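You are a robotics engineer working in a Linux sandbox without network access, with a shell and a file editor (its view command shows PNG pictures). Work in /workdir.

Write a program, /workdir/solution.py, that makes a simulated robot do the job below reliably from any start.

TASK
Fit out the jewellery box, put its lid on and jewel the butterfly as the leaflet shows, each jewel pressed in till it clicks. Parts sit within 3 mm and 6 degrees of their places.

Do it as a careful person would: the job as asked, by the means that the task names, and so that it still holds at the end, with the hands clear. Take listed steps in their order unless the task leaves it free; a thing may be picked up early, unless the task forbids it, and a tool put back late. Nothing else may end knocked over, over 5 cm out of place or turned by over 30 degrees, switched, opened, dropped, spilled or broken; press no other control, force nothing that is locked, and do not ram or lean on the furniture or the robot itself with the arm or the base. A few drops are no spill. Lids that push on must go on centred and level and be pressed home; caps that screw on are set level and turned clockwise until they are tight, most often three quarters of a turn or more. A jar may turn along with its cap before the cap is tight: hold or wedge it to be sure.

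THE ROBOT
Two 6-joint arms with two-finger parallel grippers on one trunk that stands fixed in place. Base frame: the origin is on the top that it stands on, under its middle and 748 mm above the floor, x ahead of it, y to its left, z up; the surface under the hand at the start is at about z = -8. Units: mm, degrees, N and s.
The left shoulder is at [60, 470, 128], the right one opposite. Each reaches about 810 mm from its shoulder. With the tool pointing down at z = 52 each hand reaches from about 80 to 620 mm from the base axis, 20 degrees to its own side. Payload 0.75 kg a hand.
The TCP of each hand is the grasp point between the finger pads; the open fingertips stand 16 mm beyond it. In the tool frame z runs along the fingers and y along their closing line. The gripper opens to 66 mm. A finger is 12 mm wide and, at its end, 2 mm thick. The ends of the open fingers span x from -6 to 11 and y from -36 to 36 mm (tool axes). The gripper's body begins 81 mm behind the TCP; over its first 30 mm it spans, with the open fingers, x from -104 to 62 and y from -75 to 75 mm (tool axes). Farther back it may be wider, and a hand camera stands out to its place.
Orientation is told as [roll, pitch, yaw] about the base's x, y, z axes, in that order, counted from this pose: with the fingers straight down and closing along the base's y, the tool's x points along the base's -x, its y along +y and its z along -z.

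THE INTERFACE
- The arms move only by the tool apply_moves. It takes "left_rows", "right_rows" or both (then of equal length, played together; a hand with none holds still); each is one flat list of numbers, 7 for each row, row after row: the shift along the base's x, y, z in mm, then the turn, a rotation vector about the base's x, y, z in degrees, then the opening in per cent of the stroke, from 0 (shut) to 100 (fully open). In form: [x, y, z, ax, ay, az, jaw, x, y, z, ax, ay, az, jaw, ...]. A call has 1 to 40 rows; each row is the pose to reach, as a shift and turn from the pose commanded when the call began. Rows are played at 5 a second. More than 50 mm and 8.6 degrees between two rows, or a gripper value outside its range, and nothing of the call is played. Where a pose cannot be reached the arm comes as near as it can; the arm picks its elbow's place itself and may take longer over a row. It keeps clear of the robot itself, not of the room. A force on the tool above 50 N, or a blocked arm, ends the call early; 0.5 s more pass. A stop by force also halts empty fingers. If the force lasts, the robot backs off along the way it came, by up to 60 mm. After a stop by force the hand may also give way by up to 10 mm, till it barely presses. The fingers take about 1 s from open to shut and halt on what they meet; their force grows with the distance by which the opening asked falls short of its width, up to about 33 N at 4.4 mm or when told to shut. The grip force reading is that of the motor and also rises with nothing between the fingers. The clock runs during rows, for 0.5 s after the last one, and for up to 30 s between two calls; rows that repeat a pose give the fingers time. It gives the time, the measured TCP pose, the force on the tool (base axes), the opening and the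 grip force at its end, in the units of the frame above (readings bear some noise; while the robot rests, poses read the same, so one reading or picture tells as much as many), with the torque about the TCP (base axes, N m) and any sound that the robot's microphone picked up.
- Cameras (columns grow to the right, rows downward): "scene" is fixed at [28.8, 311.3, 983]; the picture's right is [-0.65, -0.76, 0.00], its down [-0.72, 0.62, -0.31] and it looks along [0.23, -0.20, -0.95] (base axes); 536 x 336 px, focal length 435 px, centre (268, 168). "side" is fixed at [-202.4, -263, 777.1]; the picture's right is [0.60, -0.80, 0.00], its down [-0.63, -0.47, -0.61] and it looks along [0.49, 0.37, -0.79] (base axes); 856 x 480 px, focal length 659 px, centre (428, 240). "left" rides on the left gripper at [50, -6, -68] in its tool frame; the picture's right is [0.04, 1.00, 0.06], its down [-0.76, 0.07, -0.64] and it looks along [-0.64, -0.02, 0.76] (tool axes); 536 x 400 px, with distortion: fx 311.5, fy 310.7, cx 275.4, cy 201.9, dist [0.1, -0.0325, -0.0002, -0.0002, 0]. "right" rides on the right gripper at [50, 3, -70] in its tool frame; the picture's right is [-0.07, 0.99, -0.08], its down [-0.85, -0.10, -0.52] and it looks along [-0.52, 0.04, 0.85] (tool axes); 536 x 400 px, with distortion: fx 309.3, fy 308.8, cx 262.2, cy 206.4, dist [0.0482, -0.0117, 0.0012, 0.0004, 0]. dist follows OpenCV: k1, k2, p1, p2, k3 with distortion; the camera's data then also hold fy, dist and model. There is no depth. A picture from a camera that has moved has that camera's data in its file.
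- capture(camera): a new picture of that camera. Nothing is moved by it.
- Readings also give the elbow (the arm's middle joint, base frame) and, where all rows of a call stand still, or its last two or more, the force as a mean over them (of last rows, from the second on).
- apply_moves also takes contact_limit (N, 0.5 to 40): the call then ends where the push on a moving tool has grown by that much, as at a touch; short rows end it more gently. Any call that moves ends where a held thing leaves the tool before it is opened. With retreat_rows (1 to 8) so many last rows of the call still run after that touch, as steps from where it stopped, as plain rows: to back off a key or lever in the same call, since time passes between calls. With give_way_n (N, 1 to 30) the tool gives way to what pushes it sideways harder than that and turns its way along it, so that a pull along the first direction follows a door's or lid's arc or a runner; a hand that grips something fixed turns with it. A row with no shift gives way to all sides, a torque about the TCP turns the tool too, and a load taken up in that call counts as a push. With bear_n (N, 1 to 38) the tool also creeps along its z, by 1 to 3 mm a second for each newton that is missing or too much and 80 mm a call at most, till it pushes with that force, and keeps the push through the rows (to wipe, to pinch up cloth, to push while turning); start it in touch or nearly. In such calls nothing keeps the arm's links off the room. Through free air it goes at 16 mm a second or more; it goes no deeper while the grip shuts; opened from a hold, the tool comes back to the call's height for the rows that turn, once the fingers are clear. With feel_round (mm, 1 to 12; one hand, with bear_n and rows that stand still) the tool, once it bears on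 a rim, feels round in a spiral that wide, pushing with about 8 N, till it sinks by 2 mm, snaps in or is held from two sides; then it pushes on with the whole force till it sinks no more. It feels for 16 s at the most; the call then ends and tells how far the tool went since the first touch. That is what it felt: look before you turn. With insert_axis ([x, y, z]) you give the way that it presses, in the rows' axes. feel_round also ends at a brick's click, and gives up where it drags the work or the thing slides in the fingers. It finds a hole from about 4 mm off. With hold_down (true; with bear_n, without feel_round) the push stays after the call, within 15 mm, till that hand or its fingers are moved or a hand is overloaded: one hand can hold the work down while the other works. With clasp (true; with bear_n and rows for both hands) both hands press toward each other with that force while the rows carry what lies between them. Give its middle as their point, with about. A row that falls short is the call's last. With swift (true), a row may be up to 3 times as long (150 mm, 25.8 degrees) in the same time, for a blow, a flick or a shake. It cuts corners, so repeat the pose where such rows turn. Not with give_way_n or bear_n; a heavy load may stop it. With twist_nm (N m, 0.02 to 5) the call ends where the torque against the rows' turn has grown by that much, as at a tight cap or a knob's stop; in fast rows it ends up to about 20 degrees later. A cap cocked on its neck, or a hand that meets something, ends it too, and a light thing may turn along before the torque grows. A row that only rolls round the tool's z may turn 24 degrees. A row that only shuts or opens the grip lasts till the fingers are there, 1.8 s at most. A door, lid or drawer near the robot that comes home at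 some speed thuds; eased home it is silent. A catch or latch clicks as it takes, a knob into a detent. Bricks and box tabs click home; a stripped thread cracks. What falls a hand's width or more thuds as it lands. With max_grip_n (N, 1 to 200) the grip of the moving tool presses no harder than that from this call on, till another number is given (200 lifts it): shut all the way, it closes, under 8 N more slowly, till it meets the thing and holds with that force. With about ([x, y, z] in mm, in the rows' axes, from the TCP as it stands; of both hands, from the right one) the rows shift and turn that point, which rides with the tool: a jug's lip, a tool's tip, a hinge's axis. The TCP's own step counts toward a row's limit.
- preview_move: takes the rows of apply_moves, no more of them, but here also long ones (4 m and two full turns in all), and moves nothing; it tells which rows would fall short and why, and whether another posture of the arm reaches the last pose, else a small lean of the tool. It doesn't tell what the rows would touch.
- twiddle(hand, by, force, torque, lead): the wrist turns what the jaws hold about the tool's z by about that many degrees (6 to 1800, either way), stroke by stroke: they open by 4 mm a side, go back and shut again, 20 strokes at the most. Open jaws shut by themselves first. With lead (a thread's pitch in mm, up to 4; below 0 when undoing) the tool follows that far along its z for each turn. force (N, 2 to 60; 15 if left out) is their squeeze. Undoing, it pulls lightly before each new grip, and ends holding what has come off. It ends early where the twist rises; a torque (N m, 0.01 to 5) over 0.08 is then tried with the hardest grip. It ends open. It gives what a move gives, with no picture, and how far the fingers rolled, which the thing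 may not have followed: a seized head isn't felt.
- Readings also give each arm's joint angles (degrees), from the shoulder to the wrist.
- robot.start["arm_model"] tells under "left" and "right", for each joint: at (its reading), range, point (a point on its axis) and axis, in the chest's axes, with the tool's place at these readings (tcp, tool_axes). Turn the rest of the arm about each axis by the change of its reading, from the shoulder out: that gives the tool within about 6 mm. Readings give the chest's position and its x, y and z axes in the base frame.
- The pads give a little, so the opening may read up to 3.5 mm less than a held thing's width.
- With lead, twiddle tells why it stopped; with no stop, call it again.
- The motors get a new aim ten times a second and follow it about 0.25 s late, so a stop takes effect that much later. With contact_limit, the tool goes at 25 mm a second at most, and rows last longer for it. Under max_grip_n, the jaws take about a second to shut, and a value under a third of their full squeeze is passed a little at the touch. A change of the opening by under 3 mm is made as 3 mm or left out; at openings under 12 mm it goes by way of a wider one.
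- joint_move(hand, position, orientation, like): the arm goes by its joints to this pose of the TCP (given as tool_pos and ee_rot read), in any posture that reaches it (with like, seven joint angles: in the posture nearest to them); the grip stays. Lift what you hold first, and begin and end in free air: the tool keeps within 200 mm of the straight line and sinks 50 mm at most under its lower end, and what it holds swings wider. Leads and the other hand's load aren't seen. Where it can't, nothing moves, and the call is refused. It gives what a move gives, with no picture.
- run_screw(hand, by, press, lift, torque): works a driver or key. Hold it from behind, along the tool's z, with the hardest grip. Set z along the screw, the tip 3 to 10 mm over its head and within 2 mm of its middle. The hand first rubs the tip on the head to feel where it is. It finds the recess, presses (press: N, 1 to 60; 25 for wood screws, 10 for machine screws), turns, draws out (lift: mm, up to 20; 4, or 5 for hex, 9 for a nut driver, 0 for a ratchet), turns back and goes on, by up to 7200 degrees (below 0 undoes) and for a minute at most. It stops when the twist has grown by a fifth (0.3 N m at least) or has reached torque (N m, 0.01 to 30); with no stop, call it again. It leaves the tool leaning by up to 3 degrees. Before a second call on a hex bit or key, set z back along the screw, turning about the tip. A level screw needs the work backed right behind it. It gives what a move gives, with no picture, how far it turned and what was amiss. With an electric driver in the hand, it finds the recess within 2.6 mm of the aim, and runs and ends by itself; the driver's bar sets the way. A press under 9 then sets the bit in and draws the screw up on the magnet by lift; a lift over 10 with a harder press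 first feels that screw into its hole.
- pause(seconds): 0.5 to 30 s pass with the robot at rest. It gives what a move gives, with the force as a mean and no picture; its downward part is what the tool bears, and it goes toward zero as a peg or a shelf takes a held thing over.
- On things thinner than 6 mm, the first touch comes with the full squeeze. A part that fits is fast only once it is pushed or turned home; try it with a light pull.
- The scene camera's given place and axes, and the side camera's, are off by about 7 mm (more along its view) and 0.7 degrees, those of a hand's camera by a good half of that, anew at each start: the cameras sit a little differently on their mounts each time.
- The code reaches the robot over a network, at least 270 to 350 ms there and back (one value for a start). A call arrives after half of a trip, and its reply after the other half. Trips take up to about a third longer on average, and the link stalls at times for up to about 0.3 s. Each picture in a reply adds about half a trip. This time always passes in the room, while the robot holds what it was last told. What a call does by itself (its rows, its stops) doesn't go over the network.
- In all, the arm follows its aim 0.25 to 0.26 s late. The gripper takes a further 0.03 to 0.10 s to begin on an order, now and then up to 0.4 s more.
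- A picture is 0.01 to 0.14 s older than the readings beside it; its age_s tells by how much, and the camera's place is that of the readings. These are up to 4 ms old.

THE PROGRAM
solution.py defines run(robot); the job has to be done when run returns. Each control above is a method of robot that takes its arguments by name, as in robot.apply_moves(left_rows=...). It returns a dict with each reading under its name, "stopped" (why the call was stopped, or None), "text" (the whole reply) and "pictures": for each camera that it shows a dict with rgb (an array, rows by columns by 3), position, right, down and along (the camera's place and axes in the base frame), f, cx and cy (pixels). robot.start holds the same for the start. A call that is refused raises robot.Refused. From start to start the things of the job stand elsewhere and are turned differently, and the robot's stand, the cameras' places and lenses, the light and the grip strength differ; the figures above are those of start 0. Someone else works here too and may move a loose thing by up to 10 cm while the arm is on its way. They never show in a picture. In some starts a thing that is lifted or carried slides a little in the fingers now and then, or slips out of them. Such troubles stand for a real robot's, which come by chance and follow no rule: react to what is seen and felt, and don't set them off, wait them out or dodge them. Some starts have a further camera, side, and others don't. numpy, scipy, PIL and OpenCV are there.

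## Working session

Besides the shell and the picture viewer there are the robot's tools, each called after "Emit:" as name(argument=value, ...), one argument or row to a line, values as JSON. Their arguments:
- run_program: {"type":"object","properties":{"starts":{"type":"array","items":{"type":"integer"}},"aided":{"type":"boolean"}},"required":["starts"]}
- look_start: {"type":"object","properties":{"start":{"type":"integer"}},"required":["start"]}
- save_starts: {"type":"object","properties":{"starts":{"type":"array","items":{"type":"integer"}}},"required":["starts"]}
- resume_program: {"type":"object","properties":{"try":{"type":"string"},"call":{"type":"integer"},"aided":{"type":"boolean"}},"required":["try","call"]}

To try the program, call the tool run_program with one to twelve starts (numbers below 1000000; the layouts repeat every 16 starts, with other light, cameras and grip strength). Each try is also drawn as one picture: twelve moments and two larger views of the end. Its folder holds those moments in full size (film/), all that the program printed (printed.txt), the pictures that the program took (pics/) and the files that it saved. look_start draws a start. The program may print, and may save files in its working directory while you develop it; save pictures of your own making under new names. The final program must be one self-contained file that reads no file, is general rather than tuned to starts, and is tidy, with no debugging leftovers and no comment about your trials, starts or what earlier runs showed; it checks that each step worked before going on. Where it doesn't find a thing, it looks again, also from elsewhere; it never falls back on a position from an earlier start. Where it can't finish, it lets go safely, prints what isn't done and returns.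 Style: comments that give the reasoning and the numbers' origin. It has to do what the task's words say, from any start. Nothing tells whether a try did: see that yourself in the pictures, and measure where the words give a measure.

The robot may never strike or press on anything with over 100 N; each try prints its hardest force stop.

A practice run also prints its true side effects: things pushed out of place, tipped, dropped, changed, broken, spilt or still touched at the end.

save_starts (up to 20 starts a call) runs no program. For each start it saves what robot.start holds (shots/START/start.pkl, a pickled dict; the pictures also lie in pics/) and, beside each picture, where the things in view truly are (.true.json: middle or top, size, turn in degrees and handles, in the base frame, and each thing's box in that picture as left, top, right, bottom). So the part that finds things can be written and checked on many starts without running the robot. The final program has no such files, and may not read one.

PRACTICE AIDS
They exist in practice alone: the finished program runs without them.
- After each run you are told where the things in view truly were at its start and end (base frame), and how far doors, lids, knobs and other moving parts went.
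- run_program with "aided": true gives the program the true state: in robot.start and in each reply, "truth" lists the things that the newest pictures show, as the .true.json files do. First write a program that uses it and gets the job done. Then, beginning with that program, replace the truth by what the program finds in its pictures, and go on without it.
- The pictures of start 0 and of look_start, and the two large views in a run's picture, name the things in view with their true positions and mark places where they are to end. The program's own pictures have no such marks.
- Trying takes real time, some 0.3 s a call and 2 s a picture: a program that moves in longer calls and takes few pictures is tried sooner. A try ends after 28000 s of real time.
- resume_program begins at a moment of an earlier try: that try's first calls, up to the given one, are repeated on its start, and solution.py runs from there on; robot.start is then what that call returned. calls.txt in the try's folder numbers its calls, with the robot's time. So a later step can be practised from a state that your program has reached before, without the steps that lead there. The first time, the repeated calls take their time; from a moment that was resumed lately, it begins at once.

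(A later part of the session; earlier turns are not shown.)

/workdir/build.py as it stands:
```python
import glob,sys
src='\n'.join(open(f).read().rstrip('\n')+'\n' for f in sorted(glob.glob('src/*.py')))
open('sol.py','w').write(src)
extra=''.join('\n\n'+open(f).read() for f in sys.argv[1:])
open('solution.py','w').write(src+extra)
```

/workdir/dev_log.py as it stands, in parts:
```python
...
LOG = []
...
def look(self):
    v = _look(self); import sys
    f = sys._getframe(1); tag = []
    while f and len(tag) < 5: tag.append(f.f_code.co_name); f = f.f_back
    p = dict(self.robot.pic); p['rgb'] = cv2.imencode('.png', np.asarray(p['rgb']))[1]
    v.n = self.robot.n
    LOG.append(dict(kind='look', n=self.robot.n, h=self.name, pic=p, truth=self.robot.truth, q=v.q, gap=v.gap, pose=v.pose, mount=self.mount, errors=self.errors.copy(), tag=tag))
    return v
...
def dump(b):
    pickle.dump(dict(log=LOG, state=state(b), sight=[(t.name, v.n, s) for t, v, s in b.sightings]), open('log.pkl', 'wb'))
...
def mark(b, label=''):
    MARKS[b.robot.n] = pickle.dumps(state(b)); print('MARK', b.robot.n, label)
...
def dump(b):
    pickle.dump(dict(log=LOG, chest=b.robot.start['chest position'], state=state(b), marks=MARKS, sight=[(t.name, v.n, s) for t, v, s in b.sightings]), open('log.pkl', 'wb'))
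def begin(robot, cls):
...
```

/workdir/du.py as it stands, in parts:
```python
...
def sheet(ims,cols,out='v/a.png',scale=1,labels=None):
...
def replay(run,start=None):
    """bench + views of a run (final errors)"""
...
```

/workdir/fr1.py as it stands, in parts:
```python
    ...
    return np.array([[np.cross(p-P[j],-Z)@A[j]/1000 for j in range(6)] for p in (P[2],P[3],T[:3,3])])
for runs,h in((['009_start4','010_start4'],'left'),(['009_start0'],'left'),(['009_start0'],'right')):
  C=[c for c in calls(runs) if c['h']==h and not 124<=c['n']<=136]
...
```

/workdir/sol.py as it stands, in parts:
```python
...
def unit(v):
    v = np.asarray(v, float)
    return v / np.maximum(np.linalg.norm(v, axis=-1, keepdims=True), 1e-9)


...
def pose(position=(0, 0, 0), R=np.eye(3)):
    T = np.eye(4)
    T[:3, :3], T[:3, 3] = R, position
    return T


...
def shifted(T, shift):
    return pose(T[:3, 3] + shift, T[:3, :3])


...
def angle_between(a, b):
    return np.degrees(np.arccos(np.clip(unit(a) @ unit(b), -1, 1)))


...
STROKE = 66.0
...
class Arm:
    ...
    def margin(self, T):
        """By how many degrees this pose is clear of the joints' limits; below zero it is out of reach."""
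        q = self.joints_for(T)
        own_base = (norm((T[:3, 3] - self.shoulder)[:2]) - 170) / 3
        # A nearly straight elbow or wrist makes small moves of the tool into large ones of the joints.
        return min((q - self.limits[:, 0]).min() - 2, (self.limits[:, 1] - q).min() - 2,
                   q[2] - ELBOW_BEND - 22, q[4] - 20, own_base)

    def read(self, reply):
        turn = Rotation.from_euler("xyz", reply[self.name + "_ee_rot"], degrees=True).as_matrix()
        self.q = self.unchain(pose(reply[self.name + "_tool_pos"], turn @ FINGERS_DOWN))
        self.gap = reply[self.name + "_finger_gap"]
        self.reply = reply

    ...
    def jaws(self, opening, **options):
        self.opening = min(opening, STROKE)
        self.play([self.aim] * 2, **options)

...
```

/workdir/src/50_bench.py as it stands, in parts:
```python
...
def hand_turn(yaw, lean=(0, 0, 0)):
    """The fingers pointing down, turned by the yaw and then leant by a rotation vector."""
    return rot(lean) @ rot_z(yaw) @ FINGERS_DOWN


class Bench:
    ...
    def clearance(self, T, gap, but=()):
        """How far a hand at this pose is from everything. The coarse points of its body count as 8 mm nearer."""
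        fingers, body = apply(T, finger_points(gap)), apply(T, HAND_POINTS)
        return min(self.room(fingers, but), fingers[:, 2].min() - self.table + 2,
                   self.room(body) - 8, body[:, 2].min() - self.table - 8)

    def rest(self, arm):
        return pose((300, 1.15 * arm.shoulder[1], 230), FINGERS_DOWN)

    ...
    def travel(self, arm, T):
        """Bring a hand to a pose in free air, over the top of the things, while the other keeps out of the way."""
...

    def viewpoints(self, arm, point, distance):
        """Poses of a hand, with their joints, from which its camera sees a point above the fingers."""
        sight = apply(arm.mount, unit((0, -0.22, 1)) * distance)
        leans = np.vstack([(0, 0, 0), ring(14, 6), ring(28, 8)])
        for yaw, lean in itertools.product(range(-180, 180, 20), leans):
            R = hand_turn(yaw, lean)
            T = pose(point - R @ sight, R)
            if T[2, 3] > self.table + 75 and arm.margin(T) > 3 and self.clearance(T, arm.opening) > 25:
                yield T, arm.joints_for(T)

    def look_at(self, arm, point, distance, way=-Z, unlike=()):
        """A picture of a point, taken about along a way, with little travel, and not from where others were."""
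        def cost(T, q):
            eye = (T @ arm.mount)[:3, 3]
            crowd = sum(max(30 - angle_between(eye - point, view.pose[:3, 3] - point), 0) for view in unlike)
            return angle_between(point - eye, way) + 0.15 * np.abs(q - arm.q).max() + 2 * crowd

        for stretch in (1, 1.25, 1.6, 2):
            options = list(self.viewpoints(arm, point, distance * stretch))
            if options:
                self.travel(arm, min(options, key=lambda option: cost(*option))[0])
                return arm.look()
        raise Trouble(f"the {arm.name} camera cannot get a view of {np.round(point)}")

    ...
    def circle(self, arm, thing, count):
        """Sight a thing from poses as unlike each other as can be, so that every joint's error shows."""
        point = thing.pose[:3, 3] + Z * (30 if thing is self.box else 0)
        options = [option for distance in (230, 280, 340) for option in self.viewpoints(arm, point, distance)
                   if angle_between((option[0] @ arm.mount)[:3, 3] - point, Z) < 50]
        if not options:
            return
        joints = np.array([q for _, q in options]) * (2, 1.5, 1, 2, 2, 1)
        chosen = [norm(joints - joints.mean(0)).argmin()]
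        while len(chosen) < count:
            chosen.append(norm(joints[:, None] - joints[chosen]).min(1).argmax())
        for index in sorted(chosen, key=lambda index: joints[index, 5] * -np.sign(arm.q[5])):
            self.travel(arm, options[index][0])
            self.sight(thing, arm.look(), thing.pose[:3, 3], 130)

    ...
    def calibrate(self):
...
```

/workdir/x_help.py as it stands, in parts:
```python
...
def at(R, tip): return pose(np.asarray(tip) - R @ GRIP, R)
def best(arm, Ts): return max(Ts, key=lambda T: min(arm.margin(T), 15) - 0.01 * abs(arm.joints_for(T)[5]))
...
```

```bash
cd /workdir && cat runs/015_start4/printed.txt | tr -s ' .' | sed 's/tip \[[^]]*\]//; s/\.0,/,/g' | cut -c1-200
```

```text
[-1.06 -0.16 -0.06 0.17 -0.04 -0.14] 0.984822934232715
MARK 237 
down 248  [-0.46 -0.32 0.17 0.11 -0.13 0.03] gap 36.0 0.0 F [0.9, -2.9, 5.3] [([221, 47, 8.0], -59, 0), ([298, 177, 3.0], -121, 0)] ['stops so far: 1, the hardest at 50 N']
shut 250  [ 0.12 -0.14 1.04 0.12 0.17 0.13] gap 16.2 33.0 F [-0.8, -0.2, 3.6] [([221, 45, 8.0], -60, 0), ([298, 177, 3.0], -121, 0)] ['stops so far: 1, the hardest at 50 N']
up 252  gap 16.2 33.0 F [-0.5, -0.1, -7.9] [([221, 46, 46.0], -60, 0), ([298, 177, 3.0], -121, 0)] ['stops so far: 1, the hardest at 50 N']
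over 256  [-0.44 0.36 -9.78 -0.01 -0.07 -0.24] gap 16.2 32.5 F [2, 0.1, 5.3] [([243, 299, 66.0], -63, 0), ([298, 177, 3.0], -121, 0)] ['stops so far: 1, the hardest at 50 N']
in 258  [ 0.05 0.65 -7.19 -0.01 0.02 -0.05] gap 16.2 33.1 F [-3.3, 2.9, 13.5] [([242, 299, 63.0], -63, 0), ([298, 177, 3.0], -121, 0)] ['stops so far: 1, the hardest at 50 N']
in 260  [-0.15 0.47 -7.08 -0.01 -0.08 -0.05] gap 16.2 33.4 F [-5, 4.7, 21.4] [([243, 299, 63.0], -63, 0), ([298, 177, 3.0], -121, 0)] ['stops so far: 1, the hardest at 50 N']
in 262  [-0.26 0.38 -7.08 -0.01 -0.08 0.05] gap 15.8 33.1 F [-2.1, 4, 30.0] [([243, 299, 63.0], -63, 0), ([298, 177, 3.0], -121, 0)] ['stops so far: 1, the hardest at 50 N']
F3 263  [-0.27 0.3 -6.98 0.18 -0.29 0.05] gap 15.8 33.0 F [-3.6, 4.3, 36.9] ['stops so far: 1, the hardest at 50 N']
F6 264  [-0.27 0.31 -6.97 0.18 -0.39 0.25] gap 15.8 32.2 F [-6.6, 8, 37.7] ['stops so far: 1, the hardest at 50 N']
F9 265  [-0.26 0.22 -6.96 0.17 -0.49 0.24] gap 15.8 33.0 F [-5.5, 5.9, 40.3] ['stops so far: 1, the hardest at 50 N']
F0 266  [-0.37 0.23 -6.96 0.17 -0.49 0.24] gap 15.8 32.9 F [-8.7, 8.7, 28.8] ['stops so far: 1, the hardest at 50 N']
open 268  [-0.46 0.52 -7.07 0.18 -0.39 0.25] gap 34.0 0.0 F [-4.1, 4.8, -1.0] [([240, 298, 59.0], -64, 0), ([298, 177, 3.0], -121, 0)] ['stops so far: 1, the hardest at 50 N']
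off 271  [ 1. 0.15 -39.35 0.04 -0.11 -0.18] gap 66.0 0.1 F [-1, 0.3, -0.8] [([240, 298, 59.0], -64, 0), ([298, 177, 3.0], -121, 0)] ['stops so far: 1, the hardest at 50 N']
MARK 271 
down 280  [-0.18 0.2 0.09 0.19 0.02 0.04] gap 36.0 0.0 F [1.7, -1.9, 4.5] [([240, 298, 59.0], -64, 0), ([298, 177, 3.0], -121, 0)] ['stops so far: 1, the hardest at 50 N']
shut 282  [-0.57 0.6 0.5 0.08 -0.08 0.03] gap 16.2 33.0 F [1.8, -2.6, 5.0] [([240, 298, 59.0], -64, 0), ([298, 176, 3.0], -120, 1)] ['stops so far: 1, the hardest at 50 N']
up 284  gap 16.2 33.0 F [-1.5, 0.4, -8.1] [([240, 298, 59.0], -64, 0), ([298, 176, 42.0], -120, 1)] ['stops so far: 1, the hardest at 50 N']
over 290  [-0.15 0.62 -8.7 -0.02 -0.11 -0.43] gap 16.2 32.7 F [1.3, -1.2, 5.1] [([240, 298, 59.0], -64, 0), ([301, 296, 67.0], -123, 1)] ['stops so far: 1, the hardest at 50 N']
in 292  [-0.6 0.37 -5.3 0.07 -0.22 -0.34] gap 16.2 33.0 F [1.5, -1.2, 5.4] [([240, 298, 59.0], -64, 0), ([301, 296, 63.0], -123, 1)] ['stops so far: 1, the hardest at 50 N']
in 294  [-0.5 0.38 -4.6 0.07 -0.22 -0.15] gap 16.2 33.1 F [-0.5, -0.7, 11.6] [([240, 298, 59.0], -64, 0), ([301, 296, 62.0], -123, 1)] ['stops so far: 1, the hardest at 50 N']
in 296  [-0.27 -0.4 -0.8 0.06 -0.23 -0.07] gap 16.2 32.9 F [0.3, -0.8, 6.0] [([241, 298, 59.0], -64, 0), ([301, 295, 59.0], -123, 1)] ['stops so far: 1, the hardest at 50 N']
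F3 297  [-0.28 -0.4 -0.31 0.06 -0.13 -0.07] gap 16.2 32.7 F [4.5, -4.1, 9.2] ['stops so far: 1, the hardest at 50 N']
F6 298  [ 0.02 -0.31 0.69 0.06 -0.13 -0.07] gap 16.2 32.9 F [3.1, -2.9, 13.3] ['heard: snap', 'stops so far: 1, the hardest at 50 N']
F9 299  [ 0. -0.22 0.77 0.27 -0.05 0.03] gap 16.2 33.0 F [3, -3.7, 14.9] ['stops so far: 1, the hardest at 50 N']
F12 300  [ 0. -0.22 0.77 0.27 -0.05 0.03] gap 16.2 32.8 F [-2, 0.9, 17.4] ['stops so far: 1, the hardest at 50 N']
F16 301  [ 0. -0.22 0.77 0.27 -0.05 0.03] gap 16.2 32.9 F [-0.5, -0.2, 26.0] ['stops so far: 1, the hardest at 50 N']
F20 302  [ 0. -0.22 0.77 0.27 -0.04 -0.07] gap 16.2 33.1 F [-4.1, 2.9, 26.3] ['stops so far: 1, the hardest at 50 N']
F24 303  [ 0.01 -0.22 0.88 0.16 -0.04 -0.07] gap 16.2 32.8 F [-4.5, 3, 31.5] ['stops so far: 1, the hardest at 50 N']
F0 304  [ 0.01 -0.22 0.68 0.17 -0.04 0.03] gap 16.2 32.7 F [-3.2, 2.4, 1.3] ['stops so far: 1, the hardest at 50 N']
open 306  [-0.15 0.09 0.7 -0.04 -0.13 -0.17] gap 34.3 0.1 F [1, -0.4, 1.9] [([240, 298, 59.0], -64, 0), ([300, 295, 57.0], -123, 0)] ['stops so far: 1, the hardest at 50 N']
off 309  [ 0.26 0.23 -39.86 -0.26 -0.05 -0.18] gap 66.0 0.0 F [2.7, -2.2, 2.6] [([240, 298, 59.0], -64, 0), ([300, 295, 57.0], -123, 0)] ['stops so far: 1, the hardest at 50 N']
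MARK 309 
down 323  [-0.03 -0.42 -0.01 -0.06 -0.17 0.25] gap 36.0 0.1 F [0.2, -1.8, 5.4] [([202, 181, 4.0], 103, 0), ([354, 182, 4.0], -94, 0)] ['stops so far: 1, the hardest at 50 N']
shut 325  [-0.14 -0.43 -0.03 0.05 0.03 0.35] gap 22.1 32.5 F [0.3, -2.3, 5.3] [([202, 179, 4.0], 103, 1), ([354, 182, 4.0], -94, 0)] ['stops so far: 1, the hardest at 50 N']
up 327  gap 22.1 33.1 F [0, 0.4, -8.7] [([202, 180, 43.0], 103, 1), ([354, 182, 4.0], -94, 0)] ['stops so far: 1, the hardest at 50 N']
over 332  [ 0.46 -0.04 -8.47 0.07 -0.14 0.26] gap 22.1 32.6 F [0.3, 0.3, 3.2] [([208, 282, 66.0], 100, 1), ([354, 182, 4.0], -94, 0)] ['stops so far: 1, the hardest at 50 N']
in 334  [-0.55 0.3 -5.78 -0.12 0.06 0.35] gap 22.1 33.3 F [0.3, -2, 4.8] [([209, 282, 64.0], 100, 1), ([354, 182, 4.0], -94, 0)] ['stops so far: 1, the hardest at 50 N']
in 336  [ 0.21 -0.21 -3.38 -0.13 0.06 0.44] gap 22.1 32.4 F [0.1, -1.1, 5.1] [([208, 282, 62.0], 100, 1), ([354, 182, 4.0], -94, 0)] ['stops so far: 1, the hardest at 50 N']
in 338  [ 0.1 0.2 -0.68 -0.04 -0.05 0.02] gap 22.1 33.0 F [0.2, -1.3, 6.2] [([208, 282, 59.0], 100, 1), ([354, 182, 4.0], -94, 0)] ['stops so far: 1, the hardest at 50 N']
F3 339  [ 0.19 0.19 -0.28 -0.04 -0.05 -0.08] gap 22.1 33.0 F [0.1, -1.6, 8.7] ['stops so far: 1, the hardest at 50 N']
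F6 340  [0.36 0.18 0.79 0.17 0.14 0.12] gap 22.1 33.4 F [0.7, -4, 11.5] ['heard: snap', 'stops so far: 1, the hardest at 50 N']
F9 341  [0.36 0.17 0.79 0.17 0.14 0.02] gap 22.1 33.0 F [2, -1.2, 15.6] ['stops so far: 1, the hardest at 50 N']
F12 342  [0.37 0.17 0.8 0.07 0.14 0.02] gap 22.1 32.9 F [0.1, -1.6, 19.0] ['stops so far: 1, the hardest at 50 N']
F16 343  [0.37 0.17 0.9 0.06 0.14 0.02] gap 22.1 33.3 F [0.4, -2.4, 23.8] ['stops so far: 1, the hardest at 50 N']
F20 344  [0.37 0.17 0.9 0.06 0.14 0.02] gap 22.1 33.7 F [-2.4, 1.9, 31.2] ['stops so far: 1, the hardest at 50 N']
F24 345  [0.37 0.17 0.9 0.06 0.14 0.02] gap 22.1 33.0 F [-3.1, 1.1, 35.2] ['stops so far: 1, the hardest at 50 N']
F0 346  [ 0.37 0.17 0.8 0.06 0.14 -0.08] gap 22.1 33.0 F [0.3, -2.8, 2.9] ['stops so far: 1, the hardest at 50 N']
open 348  [0.55 0.06 0.78 0.17 0.24 0.12] gap 34.3 0.1 F [-0.3, -2, -0.3] [([208, 282, 58.0], 100, 0), ([354, 182, 4.0], -94, 0)] ['stops so far: 1, the hardest at 50 N']
off 351  [ 0.22 -0.28 -40.87 0.14 0.13 0.23] gap 66.0 0.1 F [-0.9, -0.2, 1.1] [([208, 282, 58.0], 100, 0), ([354, 182, 4.0], -94, 0)] ['stops so far: 1, the hardest at 50 N']
MARK 351 
.
```

```bash
cd /workdir && export OMP_NUM_THREADS=1
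python3 -c "
from du import *; from sol import *
b,V,D=replay('015_start4')
print(list(V))
vs=[V[i] for i in (246,248,250,252,254,256,268,271,274,278,280,284,290,321,323,327,332,351)]
sheet([v.rgb[60:260,170:390] for v in vs],6,scale=1.4,labels=[v.n for v in vs])
"
```

```text
[235, 237, 240, 246, 248, 250, 252, 254, 256, 258, 260, 262, 268, 271, 274, 278, 280, 282, 284, 286, 290, 292, 294, 296, 306, 309, 312, 319, 323, 325, 327, 329, 332, 334, 336, 338, 348, 351]Traceback (most recent call last):
  File "<string>", line 5, in <module>
    vs=[V[i] for i in (246,248,250,252,254,256,268,271,274,278,280,284,290,321,323,327,332,351)]
        ~^^^
KeyError: 321
```

View /workdir/v/a.png

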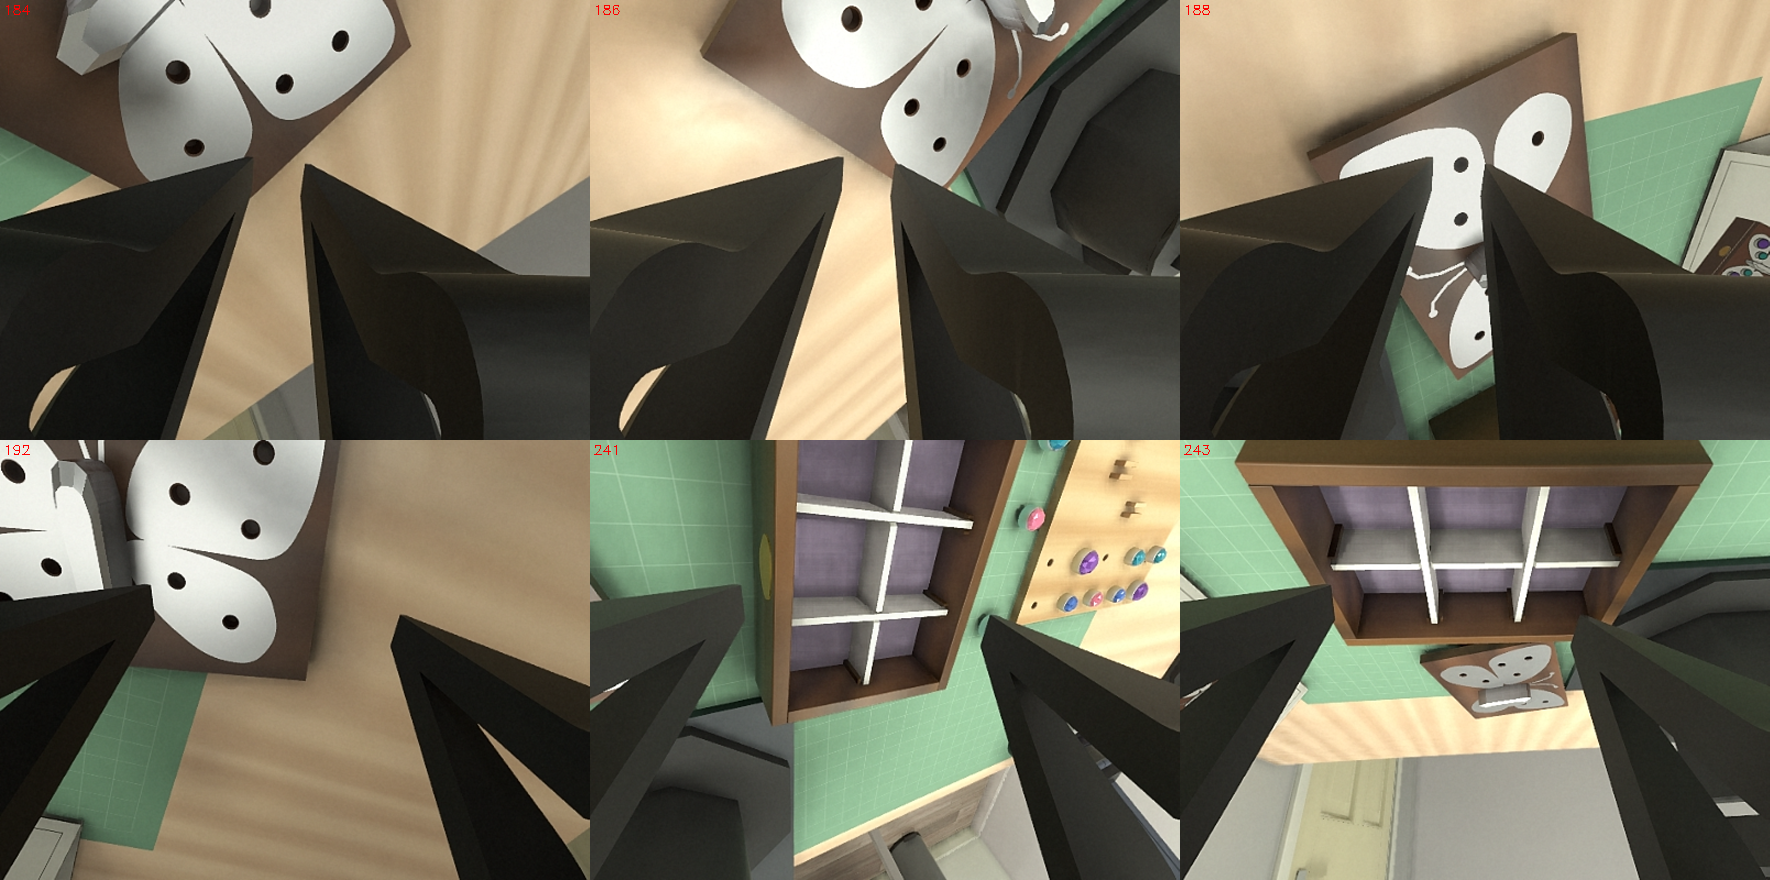

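```bash
cd /workdir && export OMP_NUM_THREADS=1 && rm v/a.png; python3 -c "
from du import *; from sol import *
b,V,D=replay('015_start4')
vs=[V[i] for i in (246,248,252,256,268,271,278,280,284,290,306,309,319,323,327,332,348,351)]
sheet([v.rgb[70:230,190:370] for v in vs],6,scale=1.6,labels=[v.n for v in vs])
"
```

```text
(no output)
```

View /workdir/v/a.png

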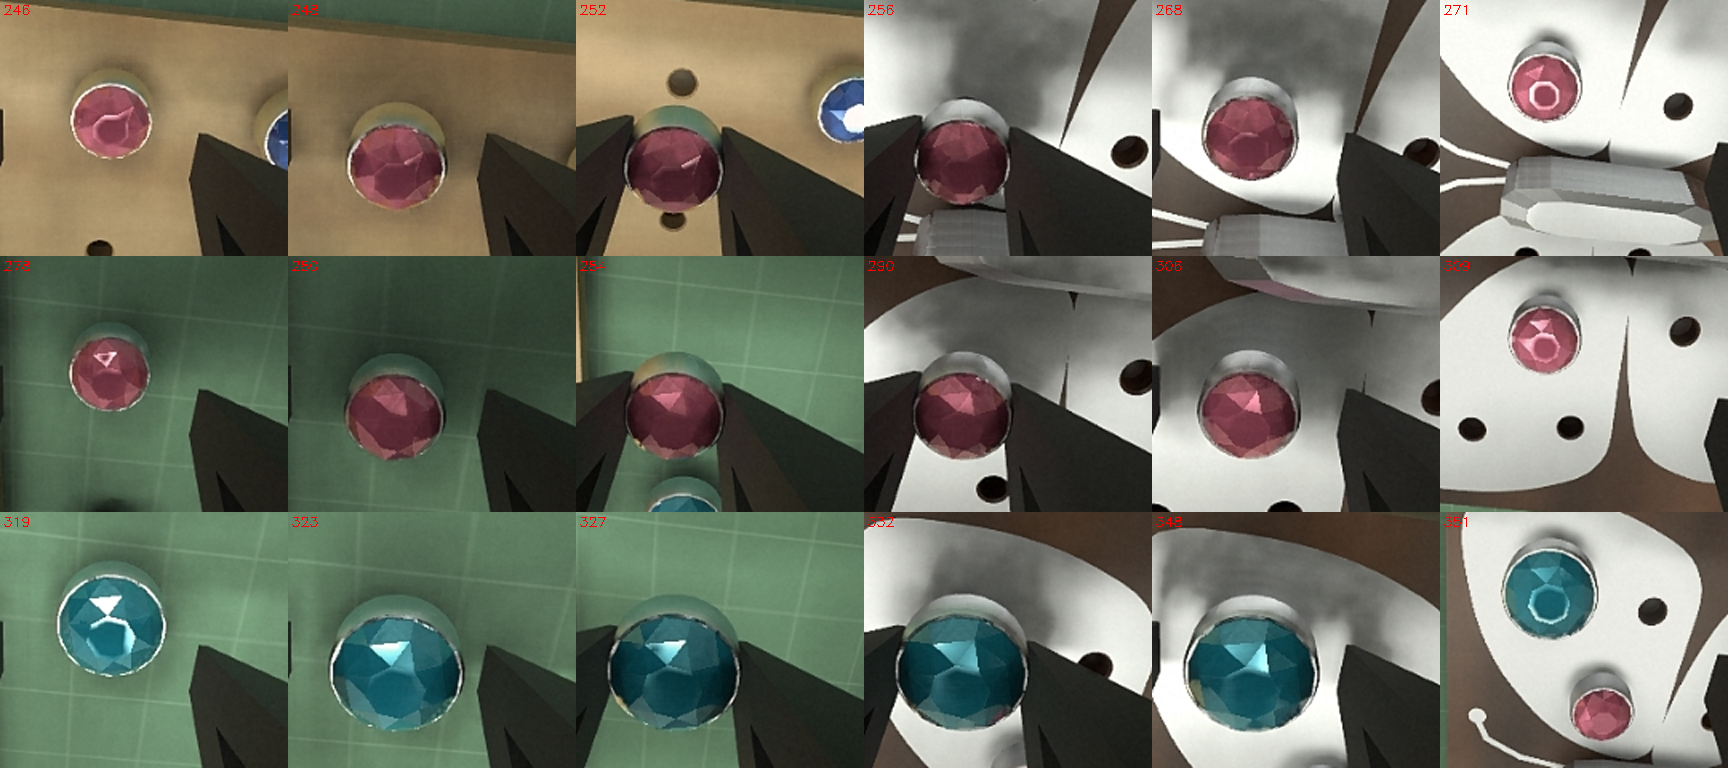

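```bash
cd /workdir && python3 - <<'EOF'
s=open('src/50_bench.py').read()
s=s.replace("if T[2, 3] > self.table + 75 and arm.margin(T) > 3 and self.clearance(T, arm.opening) > 25:","if T[2, 3] > self.table + 0.4 * min(distance, 200) and arm.margin(T) > 3 \\\n                    and self.clearance(T, STROKE) > 0.12 * min(distance, 200):")
s=s.replace('''        options = [option for distance in (230, 280, 340) for option in self.viewpoints(arm, point, distance)
                   if angle_between((option[0] @ arm.mount)[:3, 3] - point, Z) < 50]
        if not options:
            return
''','''        options = []
        for distance in range(220, 600, 50):
            if distance < 330 or len(options) < 60:
                options += [(T, q) for T, q in self.viewpoints(arm, point, distance)
                            if angle_between((T @ arm.mount)[:3, 3] - point, Z) < 52]
        if not options:
            return
''')
s=s.replace('''        for stretch in (1, 1.25, 1.6, 2):''','''        if arm.opening < STROKE:
            arm.jaws(STROKE)
        for stretch in (1, 1.25, 1.6, 2):''')
open('src/50_bench.py','w').write(s)
EOF
python3 build.py; export OMP_NUM_THREADS=1; python3 - <<'EOF'
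import sys; sys.path.insert(0,'/workdir')
from du import *; from sol import *
b,V,D=replay('009_start4')
for d in range(220,600,50):
    p=b.box.pose[:3,3]+Z*30
    print(d,[round(angle_between((T @ b.right.mount)[:3, 3] - p, Z)) for T,q in b.viewpoints(b.right,p,d)])
EOF
```

```text
220 []
270 []
320 [52, 55, 55]
370 [48, 52, 55, 53, 55, 50]
420 [48, 52, 55, 55, 50, 54]
470 [55, 55, 54, 45]
520 [55, 55, 54, 45]
570 [55, 55, 54, 45]
```

```bash
cd /workdir && python3 - <<'EOF'
s=open('src/50_bench.py').read()
s=s.replace("def viewpoints(self, arm, point, distance):","def viewpoints(self, arm, point, distance, aside=0.0):").replace("unit((0, -0.22, 1))","unit((aside, -0.22, 1))")
s=s.replace('''        for distance in range(220, 600, 50):
            if distance < 330 or len(options) < 60:
                options += [(T, q) for T, q in self.viewpoints(arm, point, distance)
                            if angle_between((T @ arm.mount)[:3, 3] - point, Z) < 52]
''','''        for distance, aside in itertools.product(range(220, 500, 50), (0, 0.4, -0.4)):
            if (distance < 330 and not aside) or len(options) < 60:
                options += [(T, q) for T, q in self.viewpoints(arm, point, distance, aside)
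                            if angle_between((T @ arm.mount)[:3, 3] - point, Z) < 54]
''')
open('src/50_bench.py','w').write(s)
EOF
cat > x5.py <<'EOF'
def run(robot):
    b, _ = begin(robot, Bench)
    try:
        b.calibrate(); mark(b)
        print('table', b.table, len(b.sightings)); print(b.left.errors); print(b.right.errors)
        b.travel(b.right, b.rest(b.right)); r = b.robot.capture(camera='scene'); tr = r['truth']
        LOG.append(dict(kind='scene', truth=tr, n=b.robot.n))
        c = np.mean([t['centre'] for t in tr if 'divider' in t['name']], 0) + (-45, -28, -10)
        pick = lambda p: b.right if p[1] < 10 else b.left
        a = pick(c)
        for dx, dy in ((-80, -110), (50, -110), (50, 0), (-80, 0), (-80, 110), (50, 110)):
            b.look_at(a, c + (dx, dy, 0), 260)
        J = [t for t in tr if t['name'].endswith('jewel')]
        odd = [t for t in J if t['tilt'] > 3] + [t for t in J if t['tilt'] <= 3][int(c[0]) % 4::4] + [t for t in tr if 'pad' in t['name']]
        for t in sorted(odd, key=lambda t: pick(t['centre']) is not a):
            vs = []
            for k in range(3 if t['tilt'] > 3 or 'pad' in t['name'] else 2):
                vs.append(b.look_at(pick(t['centre']), np.array(t['centre']), 160 if 'pad' in t['name'] else 140, unlike=vs))
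        for t in tr:
            if 'divider' in t['name']:
                p = np.array(t['centre']); a = pick(p)
                T = best(a, [at(hand_turn(t['yaw'] + y), p + Z * 85) for y in (0, 180)])
                T = shifted(T, T[:3, 0] * 25)
                if a.margin(T) > 0: b.travel(a, T); a.look()
    except Exception: traceback.print_exc(file=__import__('sys').stdout)
    dump(b)
EOF
python3 build.py dev_log.py x_help.py x5.py
```

```text
(no output)
```

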